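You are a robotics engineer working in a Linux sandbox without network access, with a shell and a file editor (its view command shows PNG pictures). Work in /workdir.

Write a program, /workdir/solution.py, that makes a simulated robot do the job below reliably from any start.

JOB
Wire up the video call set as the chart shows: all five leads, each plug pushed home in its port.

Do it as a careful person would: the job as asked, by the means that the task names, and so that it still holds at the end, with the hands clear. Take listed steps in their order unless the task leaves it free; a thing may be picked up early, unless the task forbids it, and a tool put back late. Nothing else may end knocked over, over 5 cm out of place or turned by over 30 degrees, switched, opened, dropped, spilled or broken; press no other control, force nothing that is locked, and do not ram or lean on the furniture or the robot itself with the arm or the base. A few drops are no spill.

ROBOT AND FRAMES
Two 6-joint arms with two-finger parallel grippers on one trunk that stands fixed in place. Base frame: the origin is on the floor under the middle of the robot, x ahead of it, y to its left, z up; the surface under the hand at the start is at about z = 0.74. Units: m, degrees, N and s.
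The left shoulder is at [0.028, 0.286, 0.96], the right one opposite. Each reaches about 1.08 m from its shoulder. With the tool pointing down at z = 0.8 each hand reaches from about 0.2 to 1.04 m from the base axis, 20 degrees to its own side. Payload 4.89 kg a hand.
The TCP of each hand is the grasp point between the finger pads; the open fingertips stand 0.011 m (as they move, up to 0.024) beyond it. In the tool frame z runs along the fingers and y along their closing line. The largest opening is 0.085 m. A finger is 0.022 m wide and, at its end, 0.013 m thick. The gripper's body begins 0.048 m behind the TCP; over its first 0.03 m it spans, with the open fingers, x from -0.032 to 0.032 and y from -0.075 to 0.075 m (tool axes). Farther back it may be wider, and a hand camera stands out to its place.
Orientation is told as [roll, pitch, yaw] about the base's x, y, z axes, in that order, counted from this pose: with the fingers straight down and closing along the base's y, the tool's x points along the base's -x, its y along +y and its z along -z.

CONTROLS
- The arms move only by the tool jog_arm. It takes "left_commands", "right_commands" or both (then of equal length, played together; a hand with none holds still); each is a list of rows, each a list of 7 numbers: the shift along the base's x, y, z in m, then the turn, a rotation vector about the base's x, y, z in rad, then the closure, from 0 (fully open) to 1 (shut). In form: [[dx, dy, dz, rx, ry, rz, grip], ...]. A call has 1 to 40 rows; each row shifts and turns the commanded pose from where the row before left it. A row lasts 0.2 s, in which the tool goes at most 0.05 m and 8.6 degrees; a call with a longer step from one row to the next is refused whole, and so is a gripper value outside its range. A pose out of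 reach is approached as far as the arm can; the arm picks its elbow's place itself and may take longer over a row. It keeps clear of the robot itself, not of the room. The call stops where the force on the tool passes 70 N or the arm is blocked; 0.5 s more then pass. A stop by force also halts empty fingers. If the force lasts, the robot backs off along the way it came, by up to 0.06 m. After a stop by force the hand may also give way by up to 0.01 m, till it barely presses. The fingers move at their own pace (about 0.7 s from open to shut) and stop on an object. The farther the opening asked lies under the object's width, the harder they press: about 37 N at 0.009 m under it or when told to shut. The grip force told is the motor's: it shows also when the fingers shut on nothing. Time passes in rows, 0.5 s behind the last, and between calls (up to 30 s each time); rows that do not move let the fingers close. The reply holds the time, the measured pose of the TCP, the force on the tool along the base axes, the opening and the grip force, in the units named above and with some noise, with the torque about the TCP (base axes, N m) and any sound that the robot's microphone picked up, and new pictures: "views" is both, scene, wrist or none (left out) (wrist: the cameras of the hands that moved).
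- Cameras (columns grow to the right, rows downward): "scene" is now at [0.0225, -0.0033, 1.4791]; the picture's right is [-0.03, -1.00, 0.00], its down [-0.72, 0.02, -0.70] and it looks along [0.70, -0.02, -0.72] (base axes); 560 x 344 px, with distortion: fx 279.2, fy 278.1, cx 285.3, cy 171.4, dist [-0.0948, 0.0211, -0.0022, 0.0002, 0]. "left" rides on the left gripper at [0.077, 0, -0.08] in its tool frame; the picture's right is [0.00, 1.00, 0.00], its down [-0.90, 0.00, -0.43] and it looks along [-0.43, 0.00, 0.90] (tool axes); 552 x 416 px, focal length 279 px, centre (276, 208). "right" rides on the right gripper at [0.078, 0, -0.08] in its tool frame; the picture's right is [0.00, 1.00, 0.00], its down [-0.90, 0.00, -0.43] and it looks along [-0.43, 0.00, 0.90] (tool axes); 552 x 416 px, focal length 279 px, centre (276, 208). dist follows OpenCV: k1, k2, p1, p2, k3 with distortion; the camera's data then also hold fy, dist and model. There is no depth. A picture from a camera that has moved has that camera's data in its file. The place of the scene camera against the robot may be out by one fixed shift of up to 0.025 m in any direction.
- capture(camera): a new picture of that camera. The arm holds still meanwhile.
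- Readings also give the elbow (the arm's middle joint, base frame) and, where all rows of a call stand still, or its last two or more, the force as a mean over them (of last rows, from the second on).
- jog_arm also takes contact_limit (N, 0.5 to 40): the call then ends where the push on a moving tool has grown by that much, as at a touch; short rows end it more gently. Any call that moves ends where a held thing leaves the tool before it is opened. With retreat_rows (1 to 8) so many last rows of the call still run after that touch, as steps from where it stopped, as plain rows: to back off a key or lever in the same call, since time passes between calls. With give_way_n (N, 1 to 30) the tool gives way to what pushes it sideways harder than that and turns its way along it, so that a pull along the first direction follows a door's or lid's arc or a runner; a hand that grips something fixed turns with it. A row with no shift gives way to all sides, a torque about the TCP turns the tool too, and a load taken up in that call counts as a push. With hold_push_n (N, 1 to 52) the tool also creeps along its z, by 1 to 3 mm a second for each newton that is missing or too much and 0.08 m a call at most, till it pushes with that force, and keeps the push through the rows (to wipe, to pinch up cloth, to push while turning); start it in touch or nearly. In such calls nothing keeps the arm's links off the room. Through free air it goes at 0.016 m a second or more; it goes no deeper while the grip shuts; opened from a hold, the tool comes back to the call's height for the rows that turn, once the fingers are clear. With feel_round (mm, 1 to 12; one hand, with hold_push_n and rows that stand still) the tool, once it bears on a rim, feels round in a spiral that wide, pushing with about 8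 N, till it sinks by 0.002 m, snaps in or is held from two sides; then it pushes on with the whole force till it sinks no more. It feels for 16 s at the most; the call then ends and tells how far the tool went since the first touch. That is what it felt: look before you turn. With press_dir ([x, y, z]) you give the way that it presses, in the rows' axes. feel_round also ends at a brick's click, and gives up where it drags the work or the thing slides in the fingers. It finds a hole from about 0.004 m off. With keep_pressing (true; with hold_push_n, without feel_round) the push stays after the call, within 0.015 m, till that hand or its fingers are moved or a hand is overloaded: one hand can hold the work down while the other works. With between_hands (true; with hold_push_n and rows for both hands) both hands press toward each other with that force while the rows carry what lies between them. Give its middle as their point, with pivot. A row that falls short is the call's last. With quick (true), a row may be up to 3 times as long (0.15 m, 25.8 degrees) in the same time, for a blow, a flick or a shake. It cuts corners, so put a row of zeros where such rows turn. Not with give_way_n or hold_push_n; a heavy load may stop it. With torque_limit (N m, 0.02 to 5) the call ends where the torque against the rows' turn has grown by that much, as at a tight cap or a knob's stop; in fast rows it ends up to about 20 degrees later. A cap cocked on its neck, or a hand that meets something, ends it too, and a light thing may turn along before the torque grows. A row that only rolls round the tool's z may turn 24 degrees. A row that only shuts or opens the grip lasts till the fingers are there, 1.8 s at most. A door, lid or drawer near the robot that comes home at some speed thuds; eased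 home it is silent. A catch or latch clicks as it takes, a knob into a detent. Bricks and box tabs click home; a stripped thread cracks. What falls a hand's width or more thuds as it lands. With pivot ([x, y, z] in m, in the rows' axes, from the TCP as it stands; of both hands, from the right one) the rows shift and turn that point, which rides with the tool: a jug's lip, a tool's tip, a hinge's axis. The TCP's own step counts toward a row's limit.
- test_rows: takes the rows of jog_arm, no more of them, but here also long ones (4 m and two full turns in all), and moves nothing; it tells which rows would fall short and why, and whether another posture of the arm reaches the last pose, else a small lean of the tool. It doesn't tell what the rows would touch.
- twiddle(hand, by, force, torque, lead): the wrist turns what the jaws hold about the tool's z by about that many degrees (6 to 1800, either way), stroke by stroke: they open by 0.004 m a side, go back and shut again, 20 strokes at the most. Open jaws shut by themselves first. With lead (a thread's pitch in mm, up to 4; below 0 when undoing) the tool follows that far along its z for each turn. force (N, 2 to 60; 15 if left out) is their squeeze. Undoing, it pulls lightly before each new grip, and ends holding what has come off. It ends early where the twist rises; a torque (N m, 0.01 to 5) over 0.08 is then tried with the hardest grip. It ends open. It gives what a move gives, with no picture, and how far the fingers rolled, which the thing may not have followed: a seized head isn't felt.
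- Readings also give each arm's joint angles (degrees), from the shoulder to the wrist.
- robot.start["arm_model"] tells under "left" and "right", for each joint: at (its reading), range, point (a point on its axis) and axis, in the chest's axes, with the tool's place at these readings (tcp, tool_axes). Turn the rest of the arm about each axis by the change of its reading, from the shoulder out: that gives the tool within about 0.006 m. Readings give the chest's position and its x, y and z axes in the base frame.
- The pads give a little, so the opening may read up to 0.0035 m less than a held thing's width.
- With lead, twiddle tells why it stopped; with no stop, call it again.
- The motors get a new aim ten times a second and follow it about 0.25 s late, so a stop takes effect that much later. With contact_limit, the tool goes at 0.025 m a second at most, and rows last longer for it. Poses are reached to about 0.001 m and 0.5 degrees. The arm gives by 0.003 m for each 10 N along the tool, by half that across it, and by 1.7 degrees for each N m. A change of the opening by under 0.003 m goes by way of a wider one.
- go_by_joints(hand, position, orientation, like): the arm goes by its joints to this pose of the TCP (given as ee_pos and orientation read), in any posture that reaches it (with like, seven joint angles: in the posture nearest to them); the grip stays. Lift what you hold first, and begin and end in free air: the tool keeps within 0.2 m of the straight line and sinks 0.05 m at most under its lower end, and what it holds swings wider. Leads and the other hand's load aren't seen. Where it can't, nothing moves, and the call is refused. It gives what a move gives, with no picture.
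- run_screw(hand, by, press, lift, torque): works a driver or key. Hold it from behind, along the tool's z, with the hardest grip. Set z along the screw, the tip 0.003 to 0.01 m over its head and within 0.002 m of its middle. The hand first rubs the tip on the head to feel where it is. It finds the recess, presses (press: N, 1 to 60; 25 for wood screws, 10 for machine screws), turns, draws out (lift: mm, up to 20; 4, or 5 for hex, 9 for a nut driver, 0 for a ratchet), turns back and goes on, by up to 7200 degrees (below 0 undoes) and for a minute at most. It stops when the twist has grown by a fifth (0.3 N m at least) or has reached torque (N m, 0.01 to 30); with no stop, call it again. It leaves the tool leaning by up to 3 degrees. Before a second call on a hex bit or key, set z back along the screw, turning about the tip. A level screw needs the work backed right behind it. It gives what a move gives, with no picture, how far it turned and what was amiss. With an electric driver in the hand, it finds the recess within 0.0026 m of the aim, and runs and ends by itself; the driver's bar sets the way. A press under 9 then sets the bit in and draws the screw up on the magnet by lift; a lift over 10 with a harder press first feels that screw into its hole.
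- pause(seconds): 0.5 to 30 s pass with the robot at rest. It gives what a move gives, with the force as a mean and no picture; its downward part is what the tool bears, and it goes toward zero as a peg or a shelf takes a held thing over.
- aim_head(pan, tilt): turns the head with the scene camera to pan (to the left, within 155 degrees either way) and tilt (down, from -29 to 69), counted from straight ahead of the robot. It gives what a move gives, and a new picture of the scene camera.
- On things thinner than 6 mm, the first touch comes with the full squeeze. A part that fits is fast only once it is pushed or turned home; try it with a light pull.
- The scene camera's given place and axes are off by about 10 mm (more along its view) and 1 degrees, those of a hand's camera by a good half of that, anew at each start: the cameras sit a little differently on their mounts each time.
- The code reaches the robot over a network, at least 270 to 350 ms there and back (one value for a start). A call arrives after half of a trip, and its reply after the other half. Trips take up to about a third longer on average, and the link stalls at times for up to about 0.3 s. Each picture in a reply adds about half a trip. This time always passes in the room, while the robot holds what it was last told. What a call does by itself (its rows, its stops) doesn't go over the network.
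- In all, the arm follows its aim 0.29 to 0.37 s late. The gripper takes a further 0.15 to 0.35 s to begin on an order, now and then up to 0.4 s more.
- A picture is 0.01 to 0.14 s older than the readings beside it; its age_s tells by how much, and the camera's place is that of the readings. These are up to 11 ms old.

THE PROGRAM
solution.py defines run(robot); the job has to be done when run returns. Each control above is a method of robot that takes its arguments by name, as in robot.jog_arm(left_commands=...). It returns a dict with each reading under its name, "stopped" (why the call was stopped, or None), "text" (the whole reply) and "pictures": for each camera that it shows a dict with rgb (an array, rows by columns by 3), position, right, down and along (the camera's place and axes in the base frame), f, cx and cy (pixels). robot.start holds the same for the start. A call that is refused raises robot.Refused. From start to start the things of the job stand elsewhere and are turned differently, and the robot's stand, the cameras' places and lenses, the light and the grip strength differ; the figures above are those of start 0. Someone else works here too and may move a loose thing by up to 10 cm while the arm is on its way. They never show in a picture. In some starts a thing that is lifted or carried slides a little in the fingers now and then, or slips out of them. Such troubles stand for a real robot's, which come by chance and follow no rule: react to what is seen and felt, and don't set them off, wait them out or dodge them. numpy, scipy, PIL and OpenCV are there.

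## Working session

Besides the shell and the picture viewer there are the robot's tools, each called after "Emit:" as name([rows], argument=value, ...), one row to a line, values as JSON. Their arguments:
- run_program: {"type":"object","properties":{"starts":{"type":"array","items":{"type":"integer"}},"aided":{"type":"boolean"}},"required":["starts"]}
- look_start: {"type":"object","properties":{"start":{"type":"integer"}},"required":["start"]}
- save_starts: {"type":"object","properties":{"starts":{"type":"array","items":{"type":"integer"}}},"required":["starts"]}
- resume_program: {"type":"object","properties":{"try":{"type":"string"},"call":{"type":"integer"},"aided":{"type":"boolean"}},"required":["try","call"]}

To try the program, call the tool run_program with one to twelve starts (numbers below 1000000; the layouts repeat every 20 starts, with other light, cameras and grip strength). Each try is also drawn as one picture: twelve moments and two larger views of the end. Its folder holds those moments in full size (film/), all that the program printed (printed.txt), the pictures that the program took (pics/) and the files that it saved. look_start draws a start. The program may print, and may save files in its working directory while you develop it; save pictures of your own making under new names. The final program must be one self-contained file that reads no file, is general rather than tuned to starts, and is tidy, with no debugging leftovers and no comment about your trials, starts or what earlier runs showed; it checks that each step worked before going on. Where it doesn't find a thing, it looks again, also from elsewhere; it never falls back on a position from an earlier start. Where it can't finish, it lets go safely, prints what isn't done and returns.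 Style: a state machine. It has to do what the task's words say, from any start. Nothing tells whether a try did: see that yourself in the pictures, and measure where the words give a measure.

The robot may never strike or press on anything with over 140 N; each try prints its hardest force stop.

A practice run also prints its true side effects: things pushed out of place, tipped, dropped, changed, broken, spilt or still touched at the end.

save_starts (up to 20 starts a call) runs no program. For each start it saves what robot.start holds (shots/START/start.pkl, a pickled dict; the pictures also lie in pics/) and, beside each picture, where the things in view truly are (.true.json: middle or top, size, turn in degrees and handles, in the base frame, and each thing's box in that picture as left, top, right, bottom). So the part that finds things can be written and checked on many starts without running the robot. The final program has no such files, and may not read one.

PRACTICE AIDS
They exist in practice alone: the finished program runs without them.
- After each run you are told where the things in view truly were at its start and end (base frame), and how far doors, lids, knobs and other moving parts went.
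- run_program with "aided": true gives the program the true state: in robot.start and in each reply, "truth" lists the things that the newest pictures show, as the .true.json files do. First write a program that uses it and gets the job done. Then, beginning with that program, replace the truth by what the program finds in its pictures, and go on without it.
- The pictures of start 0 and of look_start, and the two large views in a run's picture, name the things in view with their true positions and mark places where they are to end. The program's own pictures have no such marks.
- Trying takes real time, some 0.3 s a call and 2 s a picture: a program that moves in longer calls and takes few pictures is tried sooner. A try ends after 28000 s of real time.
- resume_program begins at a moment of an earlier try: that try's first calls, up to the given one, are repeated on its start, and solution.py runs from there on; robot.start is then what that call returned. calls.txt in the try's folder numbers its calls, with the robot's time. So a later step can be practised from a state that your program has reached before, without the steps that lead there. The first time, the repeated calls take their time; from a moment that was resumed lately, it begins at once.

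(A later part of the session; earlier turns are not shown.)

```bash
cd /workdir && sed -n 900,1388p solution.py
```

```text
        rgb = self.robot.capture(camera=self.name)["pictures"][self.name]["rgb"]
        opening = FULL_OPENING if self.grip == 0.0 else self.width
        return View(self.camera, rgb, (self.aim + self.position) / 2, self.axes, opening)


# ---------------------------------------------------------------- the job

MAX_ROUNDS = 80
MAX_PUSHES = 3
TRAVEL_HEIGHT = 0.075
CARRY_HEIGHT = 0.060
PUSH_FORCE = 18.0
HOME_TOLERANCE = 0.0013
TIP_SAG = 0.0006
LIGHT_PRESS = 0.0016


class State(Enum):
    SURVEY = auto()
    OVERVIEW = auto()
    INSPECT = auto()
    APPROACH = auto()
    GRASP = auto()
    CARRY = auto()
    INSERT = auto()
    RELEASE = auto()
    SET_DOWN = auto()
    UNPLUG = auto()
    PULL_CLEAR = auto()
    FINAL_CHECK = auto()
    RESEAT = auto()
    FINISH = auto()


class Job:
    """The state machine. Each state has a method of its name, which returns the next state."""

    def __init__(self, robot):
        self.robot = robot
        self.hands = [Hand(robot, "left", 1), Hand(robot, "right", -1)]
        self.row = None
        self.seated, self.loose, self.overviews = set(), {}, {}
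        self.last_seen = {index: place for index, (_, place) in enumerate(PORTS)}
        self.tried, self.pushed_again, self.mistaken, self.rounds = {}, Counter(), [], 0
        self.gaps, self.snapped, self.redone = {}, set(), set()
        # The lead in turn, and the plug in work: who takes it where and how, what follows the grasp, and how it then
        # sits in the tool frame. A plug of another lead is only taken out of the way.
        self.lead = self.hand = self.port = self.plug = self.grip = self.around = self.purpose = self.held = None

    def run(self):
        state = State.SURVEY
        while state is not State.FINISH:
            try:
                state = getattr(self, state.name.lower())()
            except (self.robot.Refused, ValueError, cv2.error) as fault:
                print(f"The step {state.name} broke off:", fault)
                self.rounds += MAX_ROUNDS // 4
                state = State.SET_DOWN if self.held and state is not State.SET_DOWN else State.OVERVIEW
        self.finish()

    # ------------------------------------------------------------ moves and looks

    def travel(self, hand, place, tilt, yaw=0.0):
        """Brings the open, empty hand to a place of the row's frame, high enough over all plugs."""
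        self.rise(hand)
        return hand.move(self.row.to_base(place), tool_axes(self.row.yaw + yaw, tilt), FULL_OPENING)

    def rise(self, hand):
        missing = self.row.table + TRAVEL_HEIGHT + fingertip(hand.width) - hand.aim[2]
        if missing > 0.012:
            hand.move(hand.aim + UP * missing, step=0.015)

    def take_hand(self, *places):
        """The hand for work at these places along the row; the other one makes room for it."""
        hand, other = self.hands if sum(places) > 0 else self.hands[::-1]
        if min(abs(self.row.from_base(other.aim)[1] - y) for y in places) < 0.33:
            self.park(other)
        return hand

    def park(self, hand):
        self.travel(hand, (-0.16, 0.40 * hand.side, 0.24), 0.0)

    def look_down(self, hand, x, y):
        """A picture from above a place of the row's frame, as nearly as the things around allow."""
        limit = -0.075 if y > self.row.places()[0] - 0.1 else -0.05
        self.travel(hand, (min(x + 0.059, limit), np.clip(y, -0.44, 0.42), 0.11), -12.0)
        return hand.look()

    def sightings(self, sought):
        """Fits of the plug with their views: from above and, while it isn't plain, as under a cable, from aside."""
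        x, y, _ = self.row.from_base(sought.position)
        for back, aside in ((0.0, 0.0), (0.0, 0.1), (0.0, -0.1), (0.1, 0.0)):
            view = self.look_down(self.take_hand(y + aside, self.row.places()[self.port]), x - back, y + aside)
            fits = self.plugs_in([view], sought.name) + [locate(sought, view, self.row)]
            fit = max(fits, key=lambda plug: plug.quality * (np.linalg.norm(plug.position - sought.position) < 0.015))
            yield fit, view
            if fit.quality > PLAIN:
                return

    def port_gap(self, index):
        """Looks closely at a port, thrice unless all is well: how far its plug stands out, or None if none is in it."""
        y = self.row.places()[index]
        hand, gaps = self.take_hand(y), []
        for aside in (0.0, 0.02, -0.02):
            self.travel(hand, (-0.06, y + aside, 0.085), -5.0)
            gap = find_gap(hand.look(), self.row, index)
            gaps += [] if gap is None else [gap]
            if gaps and np.mean(gaps) < HOME_TOLERANCE:
                break
        return np.mean(gaps) if gaps else None

    def remedy(self, index):
        """Looks closely at a seated plug; returns the state that it calls for, if any. One that pushing doesn't bring
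        home or straighten is plugged in afresh."""
        gap = self.gaps[index] = self.port_gap(index)
        if gap is None:
            self.seated.remove(index)
            return State.OVERVIEW
        self.port, self.plug = index, seat(self.row, index).moved(np.r_[-gap, np.zeros(5)])
        doubts = [gap > HOME_TOLERANCE, index not in self.snapped]
        self.pushed_again[index] += any(doubts)
        if any(doubts) and self.pushed_again[index] <= MAX_PUSHES:
            return State.RESEAT
        if all(doubts) or gap > HOME_TOLERANCE * (3 if index in self.redone else 1):
            self.redone.add(index)
            return State.UNPLUG
        return None

    def open_ports(self, name):
        return [index for index in ports_of(name) if index not in self.seated]

    def plugs_in(self, views, name, needed=SURE):
        seats = [seat(self.row, index) for index in self.seated]
        found = distinct([plug for view in views for plug in find_plugs(view, name, self.row, seats, needed)])
        return [plug for plug in found if not any(
            plug.name == other.name and np.linalg.norm(plug.position - other.position) < 0.012
            for other in self.mistaken)]

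    def search(self, name, thorough):
        """The lead's loose plugs; where the overviews miss one, it looks from nearer and from elsewhere."""
        views, ports = list(self.overviews.values()), self.open_ports(name)
        plugs = self.plugs_in(views, name)
        places = [(x, y + 0.04 * (self.rounds % 3 - 1)) for x in (-0.09, -0.22) for y in np.linspace(-0.31, 0.31, 6)]
        last_seen = np.mean([self.last_seen[index] for index in ports])
        places.sort(key=lambda place: np.hypot(place[0] + 0.1, place[1] - last_seen))
        for x, y in places if thorough else places[:3]:
            if len(plugs) >= len(ports):
                break
            views.append(self.look_down(self.take_hand(y), x, y))
            plugs = distinct(plugs + self.plugs_in(views[-1:], name))
        if thorough and len(plugs) < len(ports):
            self.seated |= {index for index in ports if self.port_gap(index) is not None}
            plugs = self.plugs_in(views, name, DOUBTFUL)
        return plugs[:len(self.open_ports(name))]

    def find_loose(self, thorough):
        """The loose plugs under the ports that they are to go to, so that a lead's two ends don't cross."""
        loose = {}
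        for name in filter(self.open_ports, KINDS):
            plugs = sorted(self.search(name, thorough), key=lambda plug: -self.row.from_base(plug.position)[1])
            loose.update(zip(self.open_ports(name), plugs))
        self.last_seen.update({index: self.row.from_base(plug.position)[1] for index, plug in loose.items()})
        return loose

    def clutter(self, plug, cables=np.zeros((0, 3))):
        others = [other for other in self.loose.values() if np.linalg.norm(other.position - plug.position) > 0.008]
        return Clutter(self.row, plug, others, self.seated, cables)

    def failures(self, plug):
        """How often this plug was tried where it lies now."""
        return sum(np.linalg.norm(place - plug.position) < 0.018 for place in self.tried.get(plug.name, []))

    def holds_plug(self):
        return -0.002 < self.hand.width - self.plug.size[1] < 0.0015

    def place_for(self, plug):
        """The tool's pose that puts the held plug where that one is."""
        axes = plug.axes @ self.held.axes.T
        return plug.position - axes @ self.held.position, axes

    def home_pose(self):
        """The tool's pose with the held plug home in its port."""
        place, axes = self.place_for(seat(self.row, self.port))
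        return place + UP * TIP_SAG, axes

    def free_place(self, toward=None):
        cables = find_cables(self.overviews[self.hand], self.row, self.plug, (0.002, 0.02))
        if self.plug.name != self.lead:
            cables = np.vstack([cables, final_course(self.row, self.lead)])
        return self.clutter(self.plug, cables).free_place(toward) + UP * self.plug.size[2] / 2

    def lower(self, place, step, leeway=0.0):
        """Lowers the hand, easing off at a touch; returns whether it got within leeway of the place."""
        hand = self.hand
        if hand.move(place, step=step, contact_limit=4.5):
            return True
        hand.move(hand.aim + UP * 1.2 * MM)
        return hand.aim[2] < place[2] + leeway

    def centre_on_plug(self):
        """Looks between the hovering fingers and follows a shifted plug; returns whether it can be gripped."""
        hand, grip, plug = self.hand, self.grip, self.plug
        view = hand.look()
        view.is_shaded = True
        seen = follow(plug, view)
        if seen.quality < 0.6:
            return plug.fill(view)[0] > 0.25
        along, across, _ = (seen.points((grip.point - plug.position) @ plug.axes) - grip.point) @ plug.axes
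        if not -0.005 < along < 0.012 or abs(wrapped(seen.yaw - plug.yaw)) > 20.0:
            return False
        if abs(across) < 0.002:
            return True
        grip.point = grip.point + across * heading(plug.yaw + 90.0)
        return ((abs(across) < 0.005 or self.around.has_room(grip)) and hand.move(hand.aim + UP * 1.5 * MM)
                and hand.move(grip.tcp(grip.hover + 1.5 * MM), step=0.004, contact_limit=5))

    def give_up(self):
        self.rise(self.hand)
        return State.OVERVIEW

    def let_go(self):
        """Opens till the fingers are free of whatever they held, and draws back."""
        hand = self.hand
        for _ in range(3):
            hand.move(opening=min(hand.width + 2 * RELEASE_GAP, FULL_OPENING), rest=4)
            if hand.squeeze < 1.5:
                break
        hand.move(hand.aim - hand.aim_axes[:, 2] * 0.04, step=0.01)
        self.held = None
        return self.give_up()

    def grip_in_port(self):
        """Grips a plug in its port, deep and from wide in case it sags or is askew; returns whether it holds."""
        hand = self.hand = self.take_hand(self.row.places()[self.port])
        plug = self.plug
        grip = Grip(self.row, plug.points(-0.003 * AHEAD), plug.yaw, 15.0, *plug.size[1:])
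        place = grip.tcp(PORT_HEIGHT - 0.012)
        hand.move(place - grip.axes[:, 2] * 0.055, grip.axes, grip.width + 0.02, rest=3)
        if not hand.move(place, step=0.004, contact_limit=4):
            return False
        hand.close_to(0.0)
        self.held = Plug(plug.name, (plug.position - hand.aim) @ hand.aim_axes * [1, 0, 1], hand.aim_axes.T @ plug.axes)
        return self.holds_plug()

    # ------------------------------------------------------------ states

    def survey(self):
        """Finds the row of boxes, and measures it and the cameras' mounts from several sides."""
        for x, z in ((0.55, 1.0), (0.48, 1.05), (0.60, 1.05)):
            views = []
            for hand in self.hands:
                hand.move(np.array([x, 0.2 * hand.side, z]), tool_axes(0.0, 22.0), FULL_OPENING)
                views.append(hand.look())
                place_camera(views[-1])
            row, strips = find_row(views)
            if strips < 4.0 or len(adjust(row, views, 0.015)) < 5:
                continue
            self.row = row
            for hand in self.hands:
                for yaw, tilt, (back, y, height) in ((0, 0, (0.11, 0.17, 0.17)), (25, 30, (0.10, 0.14, 0.09)),
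                                                     (0, 15, (0.07, 0.17, 0.06))):
                    self.travel(hand, (-back, y * hand.side, height), tilt, yaw * hand.side)
                    views.append(hand.look())
                self.park(hand)
            adjust(row, views, 0.004)
            misses = adjust(row, views, 0.002)
            if len(misses) >= 20 and np.median(abs(misses)) < 0.8:
                return State.OVERVIEW
        self.row = None
        return State.FINISH

    def overview(self):
        """Checks that the seated plugs are still in, finds the loose ones and picks the next."""
        self.rounds += 1
        if self.rounds > MAX_ROUNDS or self.row is None:
            return State.FINISH
        for hand in sorted(self.hands, key=lambda hand: hand is not self.hand):
            self.travel(hand, (-0.10, 0.19 * hand.side, 0.235), -5.0)
            self.overviews[hand] = hand.look()
        for index in sorted(self.seated):
            in_view = max(min(seat(self.row, index).fill(view)) for view in self.overviews.values())
            if in_view < 0.3 and self.port_gap(index) is None:
                self.seated.remove(index)
        if len(self.seated) == len(PORTS):
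            return State.FINAL_CHECK
        loose = self.loose = self.find_loose(False) or self.find_loose(True)
        if not loose:
            self.rounds, self.mistaken = self.rounds + 5, []
            return State.OVERVIEW
        order = lead_order(self.row, loose, self.seated)
        port = min(loose, key=lambda index: 7 * order.index(loose[index].name) + self.failures(loose[index])
                   + 3.5 * approaches_partner(self.row, loose, index))
        self.lead = loose[port].name
        in_way = [index for index, plug in loose.items() if plug.name != self.lead and self.failures(plug) < 5
                  and any(lies_before(self.row, plug, other) for other in self.open_ports(self.lead))]
        self.port = in_way[0] if in_way else port
        return State.INSPECT

    def inspect(self):
        """Looks at the plug closely and plans the grip: for the port if there is room, else to lay it free."""
        sought = self.loose[self.port]
        y = self.row.from_base(sought.position)[1]
        sightings = list(self.sightings(sought))
        self.plug, view = max(sightings, key=lambda sighting: sighting[0].quality)
        self.hand = self.take_hand(y, self.row.places()[self.port])
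        is_clear = self.plug.quality > DOUBTFUL
        plug = self.loose[self.port] = self.plug if is_clear else sought
        over = sorted((index for index in self.seated if lies_before(self.row, plug, index)),
                      key=lambda index: abs(self.row.places()[index] - y))
        attempt = self.failures(plug)
        self.tried.setdefault(plug.name, []).append(plug.position)
        plans = [(State.UNPLUG, over if attempt < 2 else [], False)]
        if is_clear:
            cables = find_cables(sightings[0][1], self.row, plug, (0.002, 0.017, 0.032))
            clutter = self.around = self.clutter(plug, cables)
            to_port = clutter.port_grips(self.port) if plug.name == self.lead else []
            to_shift, on_cable = clutter.shift_grips(), clutter.cable_grips(view)
            plans = [(State.CARRY, to_port, False), (State.CARRY, to_port, True), (State.SET_DOWN, to_shift, False),
                     (State.UNPLUG, over, False), (State.SET_DOWN, to_shift, True), (State.PULL_CLEAR, on_cable, False),
                     (State.SET_DOWN, to_shift[::-1], True), (State.PULL_CLEAR, on_cable[3:], True)]
        plans = [plan for plan in plans if plan[1]]
        if not plans:
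            self.mistaken.append(sought)
            return State.OVERVIEW
        self.purpose, grips, wary = plans[attempt % len(plans)]
        if self.purpose is State.UNPLUG:
            self.port = over[0]
            return State.UNPLUG
        if self.purpose is State.PULL_CLEAR:
            self.grip = grips[0]
            clutter.plan_entry(self.grip, clutter.cables)
        else:
            self.grip = clutter.best(grips, wary)
        return State.APPROACH

    def approach(self):
        """Brings the open fingers just above their place, pushing cables aside, and checks that the plug is there."""
        hand, grip = self.hand, self.grip
        entry, opening = (np.zeros(3), grip.opening) if grip.entry is None else (grip.entry, 0.002)
        hand.move(grip.tcp(TRAVEL_HEIGHT) + entry, grip.axes, opening, rest=3)
        arrived = (hand.is_at(grip.tcp(TRAVEL_HEIGHT) + entry, grip.axes)
                   and self.lower(grip.tcp(grip.hover) + entry, 0.005, 0.003))
        if arrived and grip.entry is not None:
            arrived = (hand.move(grip.tcp(grip.hover), step=0.004, contact_limit=5)
                       and hand.move(opening=grip.opening, rest=3))
        if arrived and self.purpose is not State.PULL_CLEAR:
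            arrived = self.centre_on_plug()
        return State.GRASP if arrived else self.give_up()

    def grasp(self):
        """Lowers the fingers and feels the plug's width before squeezing: with a cable beside it, it is left; if it
        lies aslant, it is lifted first, so as not to be levered against the table. Then brings it into the open."""
        hand, grip, plug = self.hand, self.grip, self.plug
        if not self.lower(grip.tcp(), 0.003, grip.height - grip.clearance - 0.003):
            return self.give_up()
        hand.close_to(grip.width - LIGHT_PRESS)
        if hand.width > grip.width + 0.003:
            return self.let_go()
        lying = turn("z", grip.yaw + 180.0 * (abs(wrapped(plug.yaw - grip.yaw)) > 90.0))
        middle = np.r_[plug.position[:2], self.row.table + plug.size[2] / 2]
        self.held = Plug(plug.name, (middle - hand.aim) @ hand.aim_axes * [1, 0, 1], hand.aim_axes.T @ lying)
        lifted = hand.aim + UP * 0.007
        if hand.width > grip.width + 0.0008 and self.purpose is not State.PULL_CLEAR:
            hand.move(lifted, step=0.002)
        hand.close_to(0.0)
        if hand.width < 0.002:
            return self.let_go()
        if grip.exits:
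            hand.move(lifted, step=0.004)
        for step in grip.exits:
            hand.move(hand.aim + step, step=0.005, contact_limit=4)
        return State.SET_DOWN if self.purpose is State.CARRY and not self.holds_plug() else self.purpose

    def carry(self):
        """Lifts the plug and brings it before its port."""
        hand, ahead = self.hand, heading(self.row.yaw)
        self.snapped.discard(self.port)
        self.pushed_again[self.port] = 0
        home, axes = self.home_pose()
        before = home - ahead * self.plug.kind.tip
        height = home[2] + CARRY_HEIGHT - PORT_HEIGHT
        for place, turned in ((np.r_[hand.aim[:2], height], None), (np.r_[(before - 0.025 * ahead)[:2], height], axes),
                              (before - 0.008 * ahead, axes)):
            if not (hand.move(place, turned, step=0.01, contact_limit=4) and self.holds_plug()):
                return State.SET_DOWN
        return State.INSERT

    def is_latched(self, home):
        """Whether the plug has snapped in, or else is all the way in and withstands a light pull."""
        hand, ahead = self.hand, heading(self.row.yaw)
        if hand.heard_snap or (hand.position - home) @ ahead < -0.005:
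            return hand.heard_snap
        for _ in range(14):
            hand.move(hand.aim - ahead * (0.6 * MM + 0.15 * MM * max(-hand.force @ ahead, 0.0)), rest=3)
            if hand.force @ ahead > 3.5:
                hand.move(hand.aim + ahead * 0.002)
                return True
            if (hand.position - home) @ ahead < -0.007:
                break
        return False

    def insert(self):
        """Pushes the plug home; if its tip meets the box's front instead, feels round for the port."""
        hand, ahead = self.hand, heading(self.row.yaw)
        home, _ = self.home_pose()
        hand.heard_snap = False
        hand.move(home + ahead * 0.008, step=0.002, rest=0, contact_limit=PUSH_FORCE)
        if self.is_latched(home):
            return State.RELEASE
        if self.holds_plug():
            hand.move(hand.aim - ahead * 0.002)
            hand.move(rest=2, feel_round=5, hold_push_n=PUSH_FORCE, press_dir=ahead.tolist())
            if self.is_latched(home):
                return State.RELEASE
        self.seated.discard(self.port)
        hand.move(home - ahead * (self.plug.kind.tip + 0.025), step=0.004, contact_limit=12)
        return State.SET_DOWN

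    def release(self):
        """Lets go of the plug in its port. One that has not snapped in may only be jammed, so it is checked at once."""
        if self.hand.heard_snap:
            self.snapped.add(self.port)
        self.seated.add(self.port)
        self.loose.pop(self.port, None)
        self.let_go()
        return State.OVERVIEW if self.port in self.snapped else self.remedy(self.port) or State.OVERVIEW

    def set_down(self):
        """Lays the plug on a free spot, heading for the boxes as nearly as the wrist allows, to be gripped anew."""
        hand, row = self.hand, self.row
        if hand.width < 0.002:
            return self.let_go()
        reversal = 0.0 if self.held.axes[0, 0] < 0 else np.copysign(180.0 - MAX_YAW, self.plug.yaw)
        place, axes = self.place_for(Plug(self.plug.name, self.free_place(), turn("z", row.yaw + reversal)))
        above = np.r_[place[:2], place[2] + 0.06]
        hand.move(np.r_[hand.aim[:2], above[2]], step=0.01, contact_limit=5)
        hand.move(above, axes, step=0.01, contact_limit=5)
        self.lower(np.r_[hand.aim[:2], place[2]], 0.005)
        if self.purpose is State.SET_DOWN and abs(hand.width - self.grip.width) < 0.002:
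            self.tried[self.plug.name] = []
        return self.let_go()

    def unplug(self):
        """Takes out a plug that sits badly or hems in a loose one, to lay it aside and plug it in again later."""
        self.plug = seat(self.row, self.port)
        if not self.grip_in_port():
            return self.let_go()
        way = -heading(self.row.yaw) * (self.plug.kind.tip + 0.012)
        if not self.hand.move(self.hand.aim + way, step=0.002, contact_limit=PUSH_FORCE):
            return self.let_go()
        self.seated.remove(self.port)
        return State.SET_DOWN

    def pull_clear(self):
        """Draws a hemmed-in plug into the open by its cable."""
        hand = self.hand
        way = (self.free_place((self.grip.point - self.plug.position) * [1, 1, 0]) - self.plug.position) * [1, 1, 0]
        hand.move(hand.aim + UP * 0.005, step=0.0025)
        start = hand.aim
        if not (hand.move(start + 0.3 * way, step=0.001, contact_limit=2.5)
                and hand.move(start + way, step=0.002, contact_limit=2.5)):
            hand.move(hand.aim - 0.02 * way / np.linalg.norm(way), step=0.004)
        return self.let_go()

    def final_check(self):
        """Looks closely at every port."""
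        return next(filter(None, map(self.remedy, range(len(PORTS)))), State.FINISH)

    def reseat(self):
        """Grips a plug that may not be home in its port, to push it again."""
        self.lead = self.plug.name
        return State.INSERT if self.grip_in_port() else self.let_go()

    def finish(self):
        """Takes the hands away and tells what isn't done."""
        if self.row is None:
            print("Not done: the row of boxes was not found, so no lead is plugged in.")
            return
        for hand in self.hands:
            self.park(hand)
        faults = [f"port {index + 1} has no {name} plug" if index not in self.seated
                  else f"the plug of port {index + 1} stands out" for index, (name, _) in enumerate(PORTS)
                  if index not in self.seated or (self.gaps.get(index) or 0.0) > HOME_TOLERANCE]
        print("Not done (ports counted from the left): " + ", ".join(faults) if faults
              else "All five leads are plugged in.")


def run(robot):
    Job(robot).run()
```

Emit:
run_program(starts=[30013,30029,30044,30051,30066,30082,30097,30108,30114,30139,30153,30160])

```text
start 30013: the program ran to its end; ended at 680 s after 270 calls; force stops 0; side effects: none; picture: runs/039_start30013/film.png
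truly, at the start (base frame, m): green lead middle [0.612, 0.016, 0.742]; green plug middle [0.709, 0.109, 0.745], turned -59.0 degrees; green plug middle [0.74, 0.058, 0.745], turned -59.0 degrees; red lead middle [0.636, 0.214, 0.742]; red plug middle [0.769, 0.216, 0.745], turned -102.0 degrees; red plug middle [0.756, 0.158, 0.745], turned -102.0 degrees; blue lead middle [0.558, -0.109, 0.743]; blue plug middle [0.652, -0.014, 0.745], turned -57.0 degrees; blue plug middle [0.68, -0.061, 0.746], turned -56.0 degrees; yellow lead middle [0.661, -0.299, 0.742]; yellow plug middle [0.789, -0.34, 0.746], turned -120.0 degrees; yellow plug middle [0.759, -0.392, 0.746], turned -120.0 degrees; white lead middle [0.654, -0.122, 0.743]; white plug middle [0.773, -0.067, 0.746], turned -76.0 degrees; white plug middle [0.787, -0.125, 0.746], turned -78.0 degrees; power supply middle [0.62, 0.4, 0.781], turned 0.0 degrees
truly, at the end (base frame, m): green lead middle [0.677, 0.165, 0.754]; green plug middle [0.803, 0.092, 0.77], turned -90.0 degrees; red lead middle [0.681, 0.136, 0.754]; red plug middle [0.799, 0.176, 0.77], turned -90.0 degrees; red plug middle [0.799, 0.032, 0.769], turned -91.0 degrees; blue lead middle [0.678, -0.095, 0.754]; blue plug middle [0.8, -0.028, 0.77], turned -90.0 degrees; blue plug middle [0.8, -0.108, 0.771], turned -90.0 degrees; yellow lead middle [0.676, -0.238, 0.752]; yellow plug middle [0.803, -0.168, 0.77], turned -90.0 degrees; yellow plug middle [0.803, -0.308, 0.77], turned -90.0 degrees; white lead middle [0.703, -0.24, 0.757]; white plug middle [0.801, -0.228, 0.77], turned -90.0 degrees; white plug middle [0.801, -0.368, 0.77], turned -91.0 degrees; power supply middle [0.62, 0.4, 0.781], turned 0.0 degrees; blue drive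 middle [0.71, -0.54, 0.748], turned -94.0 degrees
All five leads are plugged in.

start 30029: the program ran to its end; ended at 652 s after 266 calls; force stops 0; side effects: none; picture: runs/039_start30029/film.png
truly, at the start (base frame, m): green lead middle [0.641, 0.12, 0.742]; green plug middle [0.74, 0.213, 0.745], turned -59.0 degrees; green plug middle [0.769, 0.161, 0.745], turned -60.0 degrees; red lead middle [0.523, 0.271, 0.742]; red plug middle [0.654, 0.29, 0.745], turned -95.0 degrees; red plug middle [0.649, 0.23, 0.745], turned -95.0 degrees; blue lead middle [0.542, 0.041, 0.743]; blue plug middle [0.67, 0.052, 0.745], turned -97.0 degrees; blue plug middle [0.672, 0.006, 0.745], turned -94.0 degrees; yellow lead middle [0.51, -0.201, 0.742]; yellow plug middle [0.629, -0.139, 0.746], turned -75.0 degrees; yellow plug middle [0.645, -0.197, 0.746], turned -75.0 degrees; white lead middle [0.648, -0.059, 0.742]; white plug middle [0.778, -0.032, 0.746], turned -91.0 degrees; white plug middle [0.776, -0.092, 0.746], turned -91.0 degrees; power supply middle [0.62, 0.45, 0.781], turned 0.0 degrees
truly, at the end (base frame, m): green lead middle [0.682, 0.198, 0.754]; green plug middle [0.803, 0.308, 0.77], turned -90.0 degrees; green plug middle [0.803, 0.142, 0.77], turned -90.0 degrees; red lead middle [0.675, 0.164, 0.754]; red plug middle [0.799, 0.226, 0.77], turned -90.0 degrees; red plug middle [0.799, 0.082, 0.77], turned -90.0 degrees; blue lead middle [0.673, -0.023, 0.754]; blue plug middle [0.8, 0.022, 0.77], turned -90.0 degrees; blue plug middle [0.801, -0.058, 0.77], turned -90.0 degrees; yellow lead middle [0.675, -0.193, 0.755]; yellow plug middle [0.804, -0.118, 0.77], turned -90.0 degrees; yellow plug middle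 [0.803, -0.258, 0.771], turned -89.0 degrees; white lead middle [0.674, -0.248, 0.755]; white plug middle [0.8, -0.178, 0.77], turned -89.0 degrees; white plug middle [0.801, -0.318, 0.77], turned -90.0 degrees; power supply middle [0.62, 0.45, 0.781], turned 0.0 degrees
All five leads are plugged in.

start 30044: the program ran to its end; ended at 784 s after 341 calls; force stops 0; side effects: none; picture: runs/039_start30044/film.png
truly, at the start (base frame, m): green lead middle [0.597, 0.093, 0.742]; green plug middle [0.689, 0.055, 0.745], turned -89.0 degrees; green plug middle [0.691, -0.005, 0.745], turned -89.0 degrees; red lead middle [0.53, 0.268, 0.742]; red plug middle [0.662, 0.286, 0.745], turned -96.0 degrees; red plug middle [0.656, 0.226, 0.745], turned -96.0 degrees; blue lead middle [0.478, 0.036, 0.742]; blue plug middle [0.61, 0.054, 0.745], turned -95.0 degrees; blue plug middle [0.604, -0.006, 0.745], turned -95.0 degrees; yellow lead middle [0.455, -0.297, 0.742]; yellow plug middle [0.555, -0.207, 0.746], turned -61.0 degrees; yellow plug middle [0.585, -0.259, 0.746], turned -61.0 degrees; white lead middle [0.591, -0.168, 0.742]; white plug middle [0.707, -0.153, 0.746], turned -75.0 degrees; white plug middle [0.723, -0.211, 0.746], turned -75.0 degrees; power supply middle [0.57, 0.45, 0.781], turned 0.0 degrees
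truly, at the end (base frame, m): green lead middle [0.641, 0.257, 0.755]; green plug middle [0.753, 0.308, 0.77], turned -90.0 degrees; green plug middle [0.753, 0.142, 0.77], turned -90.0 degrees; red lead middle [0.624, 0.153, 0.752]; red plug middle [0.749, 0.226, 0.77], turned -90.0 degrees; red plug middle [0.749, 0.082, 0.77], turned -90.0 degrees; blue lead middle [0.623, -0.021, 0.754]; blue plug middle [0.751, 0.022, 0.77], turned -90.0 degrees; blue plug middle [0.75, -0.058, 0.77], turned -90.0 degrees; yellow lead middle [0.626, -0.178, 0.752]; yellow plug middle [0.753, -0.118, 0.77], turned -90.0 degrees; yellow plug middle [0.754, -0.258, 0.77], turned -90.0 degrees; white lead middle [0.66, -0.188, 0.755]; white plug middle [0.751, -0.178, 0.77], turned -90.0 degrees; white plug middle [0.751, -0.318, 0.77], turned -90.0 degrees; power supply middle [0.57, 0.45, 0.781], turned 0.0 degrees
All five leads are plugged in.

start 30051: the program ran to its end; ended at 669 s after 267 calls; force stops 0; side effects: none; picture: runs/039_start30051/film.png
truly, at the start (base frame, m): green lead middle [0.376, -0.019, 0.761]; green plug middle [0.505, 0.03, 0.745], turned 117.0 degrees; green plug middle [0.491, -0.073, 0.745], turned 39.0 degrees; red lead middle [0.486, 0.203, 0.742]; red plug middle [0.614, 0.166, 0.745], turned -119.0 degrees; red plug middle [0.584, 0.114, 0.745], turned -119.0 degrees; blue lead middle [0.498, -0.176, 0.742]; blue plug middle [0.614, -0.112, 0.745], turned -76.0 degrees; blue plug middle [0.631, -0.17, 0.745], turned -74.0 degrees; yellow lead middle [0.42, -0.407, 0.742]; yellow plug middle [0.553, -0.387, 0.746], turned -94.0 degrees; yellow plug middle [0.548, -0.446, 0.746], turned -94.0 degrees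; white lead middle [0.406, -0.102, 0.743]; white plug middle [0.538, -0.098, 0.746], turned -100.0 degrees; white plug middle [0.527, -0.157, 0.747], turned -104.0 degrees; blue drive middle [0.56, -0.59, 0.748], turned -94.0 degrees
truly, at the end (base frame, m): green lead middle [0.529, 0.118, 0.767]; green plug middle [0.653, 0.208, 0.77], turned -99.0 degrees; green plug middle [0.653, 0.042, 0.77], turned 114.0 degrees; red lead middle [0.53, 0.082, 0.753]; red plug middle [0.649, 0.126, 0.77], turned -90.0 degrees; red plug middle [0.649, -0.018, 0.77], turned -90.0 degrees; blue lead middle [0.523, -0.113, 0.754]; blue plug middle [0.651, -0.078, 0.77], turned -90.0 degrees; blue plug middle [0.651, -0.158, 0.77], turned -90.0 degrees; yellow lead middle [0.526, -0.295, 0.754]; yellow plug middle [0.654, -0.218, 0.77], turned -90.0 degrees; yellow plug middle [0.654, -0.358, 0.77], turned -90.0 degrees; white lead middle [0.53, -0.322, 0.753]; white plug middle [0.651, -0.278, 0.77], turned -90.0 degrees; white plug middle [0.651, -0.418, 0.77], turned -91.0 degrees; power supply middle [0.47, 0.35, 0.781], turned 0.0 degrees
All five leads are plugged in.

start 30066: the program ran to its end; ended at 595 s after 245 calls; force stops 0; side effects: none; picture: runs/039_start30066/film.png
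truly, at the start (base frame, m): green lead middle [0.513, 0.1, 0.742]; green plug middle [0.639, 0.051, 0.745], turned -124.0 degrees; green plug middle [0.605, 0.002, 0.745], turned -124.0 degrees; red lead middle [0.539, 0.227, 0.742]; red plug middle [0.671, 0.209, 0.745], turned -111.0 degrees; red plug middle [0.649, 0.153, 0.745], turned -111.0 degrees; blue lead middle [0.53, -0.034, 0.742]; blue plug middle [0.657, -0.075, 0.745], turned -121.0 degrees; blue plug middle [0.626, -0.126, 0.745], turned -121.0 degrees; yellow lead middle [0.546, -0.363, 0.742]; yellow plug middle [0.678, -0.341, 0.746], turned -93.0 degrees; yellow plug middle [0.675, -0.4, 0.746], turned -93.0 degrees; white lead middle [0.468, -0.236, 0.742]; white plug middle [0.598, -0.209, 0.746], turned -91.0 degrees; white plug middle [0.597, -0.269, 0.746], turned -91.0 degrees; orange drive middle [0.51, -0.59, 0.748], turned -87.0 degrees
truly, at the end (base frame, m): green lead middle [0.627, 0.116, 0.754]; green plug middle [0.753, 0.208, 0.77], turned -90.0 degrees; green plug middle [0.753, 0.042, 0.77], turned -90.0 degrees; red lead middle [0.632, 0.086, 0.753]; red plug middle [0.749, 0.126, 0.77], turned -90.0 degrees; red plug middle [0.749, -0.017, 0.77], turned -90.0 degrees; blue lead middle [0.623, -0.123, 0.754]; blue plug middle [0.751, -0.078, 0.77], turned -90.0 degrees; blue plug middle [0.751, -0.158, 0.77], turned -90.0 degrees; yellow lead middle [0.626, -0.294, 0.753]; yellow plug middle [0.754, -0.218, 0.77], turned -90.0 degrees; yellow plug middle [0.753, -0.358, 0.769], turned -90.0 degrees; white lead middle [0.631, -0.318, 0.753]; white plug middle [0.751, -0.278, 0.77], turned -90.0 degrees; white plug middle [0.751, -0.417, 0.77], turned -91.0 degrees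; power supply middle [0.57, 0.35, 0.781], turned 0.0 degrees
All five leads are plugged in.

start 30082: the program ran to its end; ended at 577 s after 241 calls; force stops 0; side effects: none; picture: runs/039_start30082/film.png
truly, at the start (base frame, m): green lead middle [0.495, 0.186, 0.742]; green plug middle [0.622, 0.235, 0.745], turned -85.0 degrees; green plug middle [0.627, 0.175, 0.745], turned -85.0 degrees; red lead middle [0.369, 0.253, 0.742]; red plug middle [0.496, 0.291, 0.745], turned -86.0 degrees; red plug middle [0.5, 0.231, 0.745], turned -86.0 degrees; blue lead middle [0.455, -0.021, 0.742]; blue plug middle [0.574, 0.049, 0.745], turned -72.0 degrees; blue plug middle [0.582, -0.011, 0.745], turned -70.0 degrees; yellow lead middle [0.492, -0.169, 0.742]; yellow plug middle [0.631, -0.173, 0.746], turned -117.0 degrees; yellow plug middle [0.604, -0.227, 0.746], turned -117.0 degrees; white lead middle [0.414, -0.1, 0.743]; white plug middle [0.538, -0.068, 0.746], turned -89.0 degrees; white plug middle [0.549, -0.125, 0.746], turned -92.0 degrees; power supply middle [0.47, 0.5, 0.781], turned 0.0 degrees
truly, at the end (base frame, m): green lead middle [0.536, 0.241, 0.754]; green plug middle [0.653, 0.358, 0.77], turned -90.0 degrees; green plug middle [0.653, 0.192, 0.77], turned -90.0 degrees; red lead middle [0.524, 0.208, 0.755]; red plug middle [0.649, 0.276, 0.77], turned -90.0 degrees; red plug middle [0.649, 0.132, 0.77], turned -90.0 degrees; blue lead middle [0.523, 0.037, 0.754]; blue plug middle [0.65, 0.072, 0.77], turned -90.0 degrees; blue plug middle [0.65, -0.008, 0.77], turned -90.0 degrees; yellow lead middle [0.533, -0.17, 0.753]; yellow plug middle [0.654, -0.068, 0.77], turned -90.0 degrees; yellow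 plug middle [0.654, -0.208, 0.77], turned -90.0 degrees; white lead middle [0.525, -0.194, 0.754]; white plug middle [0.651, -0.128, 0.77], turned -90.0 degrees; white plug middle [0.651, -0.268, 0.77], turned -90.0 degrees; power supply middle [0.47, 0.5, 0.781], turned 0.0 degrees
All five leads are plugged in.

start 30097: the program ran to its end; ended at 666 s after 268 calls; force stops 0; side effects: none; picture: runs/039_start30097/film.png
truly, at the start (base frame, m): green lead middle [0.538, 0.208, 0.744]; green plug middle [0.665, 0.245, 0.745], turned -85.0 degrees; green plug middle [0.669, 0.185, 0.745], turned -86.0 degrees; red lead middle [0.411, 0.244, 0.742]; red plug middle [0.543, 0.238, 0.745], turned -106.0 degrees; red plug middle [0.527, 0.18, 0.745], turned -106.0 degrees; blue lead middle [0.513, 0.108, 0.742]; blue plug middle [0.645, 0.103, 0.745], turned -105.0 degrees; blue plug middle [0.629, 0.045, 0.745], turned -105.0 degrees; yellow lead middle [0.525, -0.219, 0.742]; yellow plug middle [0.65, -0.167, 0.746], turned -80.0 degrees; yellow plug middle [0.66, -0.226, 0.746], turned -80.0 degrees; white lead middle [0.453, 0.0, 0.742]; white plug middle [0.584, -0.017, 0.746], turned -110.0 degrees; white plug middle [0.563, -0.073, 0.746], turned -110.0 degrees; power supply middle [0.52, 0.5, 0.781], turned 0.0 degrees
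truly, at the end (base frame, m): green lead middle [0.577, 0.278, 0.754]; green plug middle [0.703, 0.358, 0.77], turned -90.0 degrees; green plug middle [0.703, 0.192, 0.77], turned -90.0 degrees; red lead middle [0.574, 0.2, 0.754]; red plug middle [0.699, 0.276, 0.77], turned -90.0 degrees; red plug middle [0.699, 0.132, 0.77], turned -90.0 degrees; blue lead middle [0.573, 0.027, 0.754]; blue plug middle [0.701, 0.072, 0.77], turned -90.0 degrees; blue plug middle [0.701, -0.008, 0.77], turned -90.0 degrees; yellow lead middle [0.575, -0.14, 0.752]; yellow plug middle [0.703, -0.068, 0.77], turned -90.0 degrees; yellow plug middle [0.704, -0.208, 0.77], turned -90.0 degrees; white lead middle [0.574, -0.201, 0.754]; white plug middle [0.701, -0.128, 0.77], turned -90.0 degrees; white plug middle [0.701, -0.268, 0.77], turned -90.0 degrees; power supply middle [0.52, 0.5, 0.781], turned 0.0 degrees
All five leads are plugged in.

start 30108: the program ran to its end; ended at 807 s after 341 calls; force stops 0; side effects: none; picture: runs/039_start30108/film.png
truly, at the start (base frame, m): green lead middle [0.563, -0.01, 0.743]; green plug middle [0.667, 0.077, 0.745], turned -63.0 degrees; green plug middle [0.693, 0.022, 0.745], turned -62.0 degrees; red lead middle [0.623, 0.116, 0.742]; red plug middle [0.722, 0.204, 0.745], turned -62.0 degrees; red plug middle [0.75, 0.151, 0.745], turned -62.0 degrees; blue lead middle [0.585, -0.081, 0.743]; blue plug middle [0.714, -0.05, 0.745], turned -87.0 degrees; blue plug middle [0.715, -0.107, 0.745], turned -90.0 degrees; yellow lead middle [0.655, -0.44, 0.742]; yellow plug middle [0.751, -0.345, 0.746], turned -58.0 degrees; yellow plug middle [0.782, -0.396, 0.746], turned -58.0 degrees; white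 lead middle [0.635, -0.213, 0.742]; white plug middle [0.764, -0.183, 0.746], turned -90.0 degrees; white plug middle [0.764, -0.243, 0.746], turned -90.0 degrees; power supply middle [0.62, 0.4, 0.781], turned 0.0 degrees
truly, at the end (base frame, m): green lead middle [0.681, 0.149, 0.755]; green plug middle [0.803, 0.258, 0.77], turned -90.0 degrees; green plug middle [0.803, 0.092, 0.77], turned -90.0 degrees; red lead middle [0.675, 0.115, 0.754]; red plug middle [0.799, 0.176, 0.771], turned -90.0 degrees; red plug middle [0.799, 0.032, 0.77], turned -90.0 degrees; blue lead middle [0.673, -0.076, 0.753]; blue plug middle [0.8, -0.028, 0.77], turned -90.0 degrees; blue plug middle [0.8, -0.108, 0.77], turned -90.0 degrees; yellow lead middle [0.679, -0.26, 0.754]; yellow plug middle [0.803, -0.168, 0.77], turned -90.0 degrees; yellow plug middle [0.803, -0.308, 0.77], turned -90.0 degrees; white lead middle [0.675, -0.287, 0.754]; white plug middle [0.801, -0.228, 0.77], turned -90.0 degrees; white plug middle [0.801, -0.368, 0.77], turned -90.0 degrees; power supply middle [0.62, 0.4, 0.781], turned 0.0 degrees
All five leads are plugged in.

start 30114: the program ran to its end; ended at 631 s after 255 calls; force stops 0; side effects: none; picture: runs/039_start30114/film.png
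truly, at the start (base frame, m): green lead middle [0.48, 0.177, 0.743]; green plug middle [0.614, 0.176, 0.745], turned -101.0 degrees; green plug middle [0.602, 0.118, 0.745], turned -105.0 degrees; red lead middle [0.489, 0.279, 0.743]; red plug middle [0.595, 0.358, 0.745], turned -66.0 degrees; red plug middle [0.619, 0.303, 0.745], turned -66.0 degrees; blue lead middle [0.449, 0.023, 0.742]; blue plug middle [0.574, 0.066, 0.745], turned -84.0 degrees; blue plug middle [0.58, 0.006, 0.745], turned -84.0 degrees; yellow lead middle [0.521, -0.186, 0.743]; yellow plug middle [0.647, -0.18, 0.747], turned -100.0 degrees; yellow plug middle [0.652, -0.24, 0.746], turned -100.0 degrees; white lead middle [0.533, -0.131, 0.743]; white plug middle [0.636, -0.041, 0.746], turned -57.0 degrees; white plug middle [0.659, -0.1, 0.746], turned -60.0 degrees; power supply middle [0.52, 0.5, 0.781], turned 0.0 degrees
truly, at the end (base frame, m): green lead middle [0.576, 0.277, 0.754]; green plug middle [0.703, 0.358, 0.77], turned -90.0 degrees; green plug middle [0.703, 0.192, 0.77], turned -90.0 degrees; red lead middle [0.574, 0.205, 0.753]; red plug middle [0.7, 0.276, 0.77], turned -90.0 degrees; red plug middle [0.699, 0.132, 0.77], turned -90.0 degrees; blue lead middle [0.573, 0.027, 0.754]; blue plug middle [0.701, 0.072, 0.77], turned -90.0 degrees; blue plug middle [0.7, -0.008, 0.77], turned -90.0 degrees; yellow lead middle [0.583, -0.152, 0.755]; yellow plug middle [0.704, -0.068, 0.77], turned -90.0 degrees; yellow plug middle [0.704, -0.208, 0.77], turned -90.0 degrees; white lead middle [0.603, -0.145, 0.756]; white plug middle [0.701, -0.128, 0.77], turned -90.0 degrees; white plug middle [0.701, -0.268, 0.77], turned -90.0 degrees; power supply middle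 [0.52, 0.5, 0.781], turned 0.0 degrees
All five leads are plugged in.

start 30139: the program ran to its end; ended at 655 s after 277 calls; force stops 0; side effects: none; picture: runs/039_start30139/film.png
truly, at the start (base frame, m): green lead middle [0.576, 0.069, 0.742]; green plug middle [0.705, 0.108, 0.745], turned -86.0 degrees; green plug middle [0.709, 0.048, 0.745], turned -86.0 degrees; red lead middle [0.556, 0.191, 0.742]; red plug middle [0.678, 0.243, 0.745], turned -80.0 degrees; red plug middle [0.688, 0.184, 0.745], turned -80.0 degrees; blue lead middle [0.499, -0.09, 0.742]; blue plug middle [0.609, -0.015, 0.745], turned -68.0 degrees; blue plug middle [0.631, -0.071, 0.745], turned -68.0 degrees; yellow lead middle [0.536, -0.252, 0.742]; yellow plug middle [0.664, -0.296, 0.746], turned -117.0 degrees; yellow plug middle [0.631, -0.346, 0.746], turned -122.0 degrees; white lead middle [0.46, -0.198, 0.743]; white plug middle [0.589, -0.142, 0.746], turned -75.0 degrees; white plug middle [0.581, -0.192, 0.747], turned -72.0 degrees; blue drive middle [0.66, -0.54, 0.748], turned -94.0 degrees
truly, at the end (base frame, m): green lead middle [0.63, 0.154, 0.755]; green plug middle [0.753, 0.258, 0.77], turned -90.0 degrees; green plug middle [0.753, 0.092, 0.77], turned -90.0 degrees; red lead middle [0.626, 0.118, 0.754]; red plug middle [0.749, 0.176, 0.77], turned -90.0 degrees; red plug middle [0.749, 0.032, 0.77], turned -90.0 degrees; blue lead middle [0.623, -0.073, 0.754]; blue plug middle [0.751, -0.028, 0.77], turned -90.0 degrees; blue plug middle [0.751, -0.107, 0.77], turned -90.0 degrees; yellow lead middle [0.626, -0.245, 0.754]; yellow plug middle [0.754, -0.168, 0.77], turned -90.0 degrees; yellow plug middle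 [0.754, -0.308, 0.77], turned -90.0 degrees; white lead middle [0.63, -0.271, 0.753]; white plug middle [0.751, -0.228, 0.77], turned -90.0 degrees; white plug middle [0.751, -0.368, 0.77], turned -90.0 degrees; power supply middle [0.57, 0.4, 0.781], turned 0.0 degrees
All five leads are plugged in.

start 30153: the program ran to its end; ended at 650 s after 271 calls; force stops 0; side effects: none; picture: runs/039_start30153/film.png
truly, at the start (base frame, m): green lead middle [0.612, 0.016, 0.742]; green plug middle [0.709, 0.11, 0.745], turned -59.0 degrees; green plug middle [0.74, 0.058, 0.745], turned -59.0 degrees; red lead middle [0.636, 0.215, 0.742]; red plug middle [0.769, 0.217, 0.745], turned -102.0 degrees; red plug middle [0.756, 0.158, 0.745], turned -102.0 degrees; blue lead middle [0.558, -0.109, 0.743]; blue plug middle [0.652, -0.014, 0.745], turned -57.0 degrees; blue plug middle [0.68, -0.061, 0.746], turned -56.0 degrees; yellow lead middle [0.661, -0.299, 0.742]; yellow plug middle [0.789, -0.34, 0.746], turned -120.0 degrees; yellow plug middle [0.759, -0.391, 0.746], turned -120.0 degrees; white lead middle [0.654, -0.122, 0.743]; white plug middle [0.773, -0.067, 0.746], turned -76.0 degrees; white plug middle [0.787, -0.124, 0.746], turned -78.0 degrees; orange drive middle [0.56, -0.54, 0.748], turned -87.0 degrees
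truly, at the end (base frame, m): green lead middle [0.677, 0.165, 0.754]; green plug middle [0.803, 0.258, 0.77], turned -90.0 degrees; green plug middle [0.803, 0.092, 0.77], turned -90.0 degrees; red lead middle [0.681, 0.136, 0.755]; red plug middle [0.799, 0.176, 0.77], turned -90.0 degrees; red plug middle [0.799, 0.033, 0.769], turned -91.0 degrees; blue lead middle [0.677, -0.094, 0.755]; blue plug middle [0.8, -0.028, 0.77], turned -90.0 degrees; blue plug middle [0.8, -0.108, 0.771], turned -88.0 degrees; yellow lead middle [0.676, -0.238, 0.752]; yellow plug middle [0.804, -0.168, 0.77], turned -90.0 degrees; yellow plug middle [0.804, -0.308, 0.77], turned -90.0 degrees; white lead middle [0.706, -0.238, 0.757]; white plug middle [0.801, -0.228, 0.77], turned -90.0 degrees; white plug middle [0.801, -0.368, 0.77], turned -90.0 degrees; power supply middle [0.62, 0.4, 0.781], turned 0.0 degrees
All five leads are plugged in.

start 30160: the program ran to its end; ended at 625 s after 269 calls; force stops 0; side effects: none; picture: runs/039_start30160/film.png
truly, at the start (base frame, m): green lead middle [0.584, 0.083, 0.742]; green plug middle [0.715, 0.106, 0.745], turned -93.0 degrees; green plug middle [0.713, 0.032, 0.745], turned -103.0 degrees; red lead middle [0.645, 0.259, 0.742]; red plug middle [0.774, 0.23, 0.745], turned -116.0 degrees; red plug middle [0.748, 0.176, 0.745], turned -116.0 degrees; blue lead middle [0.659, 0.049, 0.743]; blue plug middle [0.787, 0.071, 0.745], turned -89.0 degrees; blue plug middle [0.79, 0.012, 0.745], turned -95.0 degrees; yellow lead middle [0.574, -0.235, 0.743]; yellow plug middle [0.703, -0.19, 0.746], turned -84.0 degrees; yellow plug middle [0.704, -0.25, 0.746], turned -78.0 degrees; white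 lead middle [0.679, -0.21, 0.742]; white plug middle [0.801, -0.165, 0.746], turned -84.0 degrees; white plug middle [0.812, -0.224, 0.746], turned -83.0 degrees; power supply middle [0.67, 0.4, 0.781], turned 0.0 degrees
truly, at the end (base frame, m): green lead middle [0.731, 0.15, 0.755]; green plug middle [0.853, 0.092, 0.77], turned -90.0 degrees; red lead middle [0.725, 0.116, 0.754]; red plug middle [0.849, 0.176, 0.771], turned -90.0 degrees; red plug middle [0.849, 0.032, 0.77], turned -90.0 degrees; blue lead middle [0.723, -0.072, 0.754]; blue plug middle [0.851, -0.028, 0.77], turned -90.0 degrees; blue plug middle [0.85, -0.108, 0.77], turned -90.0 degrees; yellow lead middle [0.727, -0.254, 0.753]; yellow plug middle [0.853, -0.168, 0.77], turned -90.0 degrees; yellow plug middle [0.854, -0.308, 0.77], turned -90.0 degrees; white lead middle [0.727, -0.28, 0.754]; white plug middle [0.851, -0.228, 0.77], turned -90.0 degrees; white plug middle [0.851, -0.368, 0.77], turned -90.0 degrees; power supply middle [0.67, 0.4, 0.781], turned 0.0 degrees; blue drive middle [0.76, -0.54, 0.748], turned -94.0 degrees
All five leads are plugged in.
```

```bash
cd /workdir && cat fin_mont.py && python3 fin_mont.py 039 30013 30160 30051; python3 rounds.py runs/039_*; cat rounds.py; for d in runs/039_*; do echo $d; cat $d/printed.txt; done; grep -il "thud\|left the tool\|slip" runs/039_*/calls.txt
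```

```text
import sys, glob, cv2, numpy as np
run = sys.argv[1]; starts = sys.argv[2:]
tiles = []
for s in starts:
    pics = sorted(glob.glob(f"runs/{run}_start{s}/pics/*.png"))
    p = pics[-10]
    im = cv2.imread(p)
    t = cv2.resize(im[255:375, 196:356], None, fx=2.5, fy=2.5, interpolation=cv2.INTER_CUBIC)
    t = np.clip(t.astype(np.float32) * 1.4, 0, 255).astype(np.uint8)
    cv2.putText(t, f"{s} {p.split('/')[-1]}", (5, 18), cv2.FONT_HERSHEY_SIMPLEX, 0.55, (255, 255, 255), 2)
    tiles.append(t)
while len(tiles) % 4: tiles.append(tiles[0] * 0)
cv2.imwrite(f"fin_{run}.png", np.vstack([np.hstack(tiles[i:i+4]) for i in range(0, len(tiles), 4)]))
30013 11 041:10 067:10 091:10 114:10 137:10 161:12 187:14 212:10 232:10 252:10 275:12
30029 11 040:10F 066:10 092:13 120:15F 148:10 170:10 191:10 211:10 231:10 251:10F 271:10
30044 12 039:10 065:10 098:10 127:10 154:8 184:12F 213:10 241:7 267:12 296:10 324:12 346:10
30051 11 044:12F 075:10 099:10 120:10 141:10F 163:10 185:10 205:10 228:9 250:12 271:10
30066 10 039:10F 065:11 091:10 113:10 136:10 157:10 177:10 198:10 220:10 246:12
30082 10 039:10 064:12 090:10 114:10 139:12 162:10 183:10 204:10 223:10 244:10
30097 11 040:10 071:10 098:12F 123:10 145:10 167:10 187:10 207:10 230:12 253:10 272:10
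30108 14 039:10F 065:10 089:10 112:10 [131 z0.94:12] 155:10 177:10 198:11 220:12 244:12 267:10 287:10 306:10 326:10 348:12
30114 11 040:10 065:10 087:10F 110:10 132:10 154:10 176:10 197:10 218:10 238:10 258:10
30139 11 040:10 066:10 091:10F 117:10 142:10 167:10 190:10 214:12 235:12 258:10 282:12
30153 11 040:10 066:10 089:10 112:10 135:10 159:12 185:15F 212:10 232:10 251:10 274:12
30160 11 039:10 065:10 092:14 118:10 143:12 167:10 189:10 209:10 230:10 250:10 272:12
import sys, glob, json, re
for d in sys.argv[1:]:
    calls = [(int(a), float(b), c) for a, b, c in re.findall(r"(\d+) ([\d.]+) s (\w+)", open(d + "/calls.txt").read())]
    pics = sorted(glob.glob(d + "/pics/*.json"))[3:]
    caps = [i for i, c in enumerate(calls) if c[2] == "capture"]
    assert len(caps) == len(pics), (d, len(caps), len(pics))
    info = [(i, json.load(open(p))["position"], p.split("/")[-1][:3]) for i, p in zip(caps, pics)][10:]
    out = []; hovers = 0
    for k, (i, pos, name) in enumerate(info):
        nxt = info[k + 1][0] if k + 1 < len(info) else len(calls)
        n = nxt - i - 1
        longest = max([calls[j][1] - calls[j - 1][1] for j in range(i + 1, nxt)] + [0])
        if pos[2] < 0.875:
            hovers += 1
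            out.append("%s:%d%s" % (name, n, "F" if longest > 8.5 else ""))
        elif n > 6:
            out.append("[%s z%.2f:%d%s]" % (name, pos[2], n, "F" if longest > 8.5 else ""))
    print(d.split("start")[1], hovers, " ".join(out))
runs/039_start30013
All five leads are plugged in.
runs/039_start30029
All five leads are plugged in.
runs/039_start30044
All five leads are plugged in.
runs/039_start30051
All five leads are plugged in.
runs/039_start30066
All five leads are plugged in.
runs/039_start30082
All five leads are plugged in.
runs/039_start30097
All five leads are plugged in.
runs/039_start30108
All five leads are plugged in.
runs/039_start30114
All five leads are plugged in.
runs/039_start30139
All five leads are plugged in.
runs/039_start30153
All five leads are plugged in.
runs/039_start30160
All five leads are plugged in.
```

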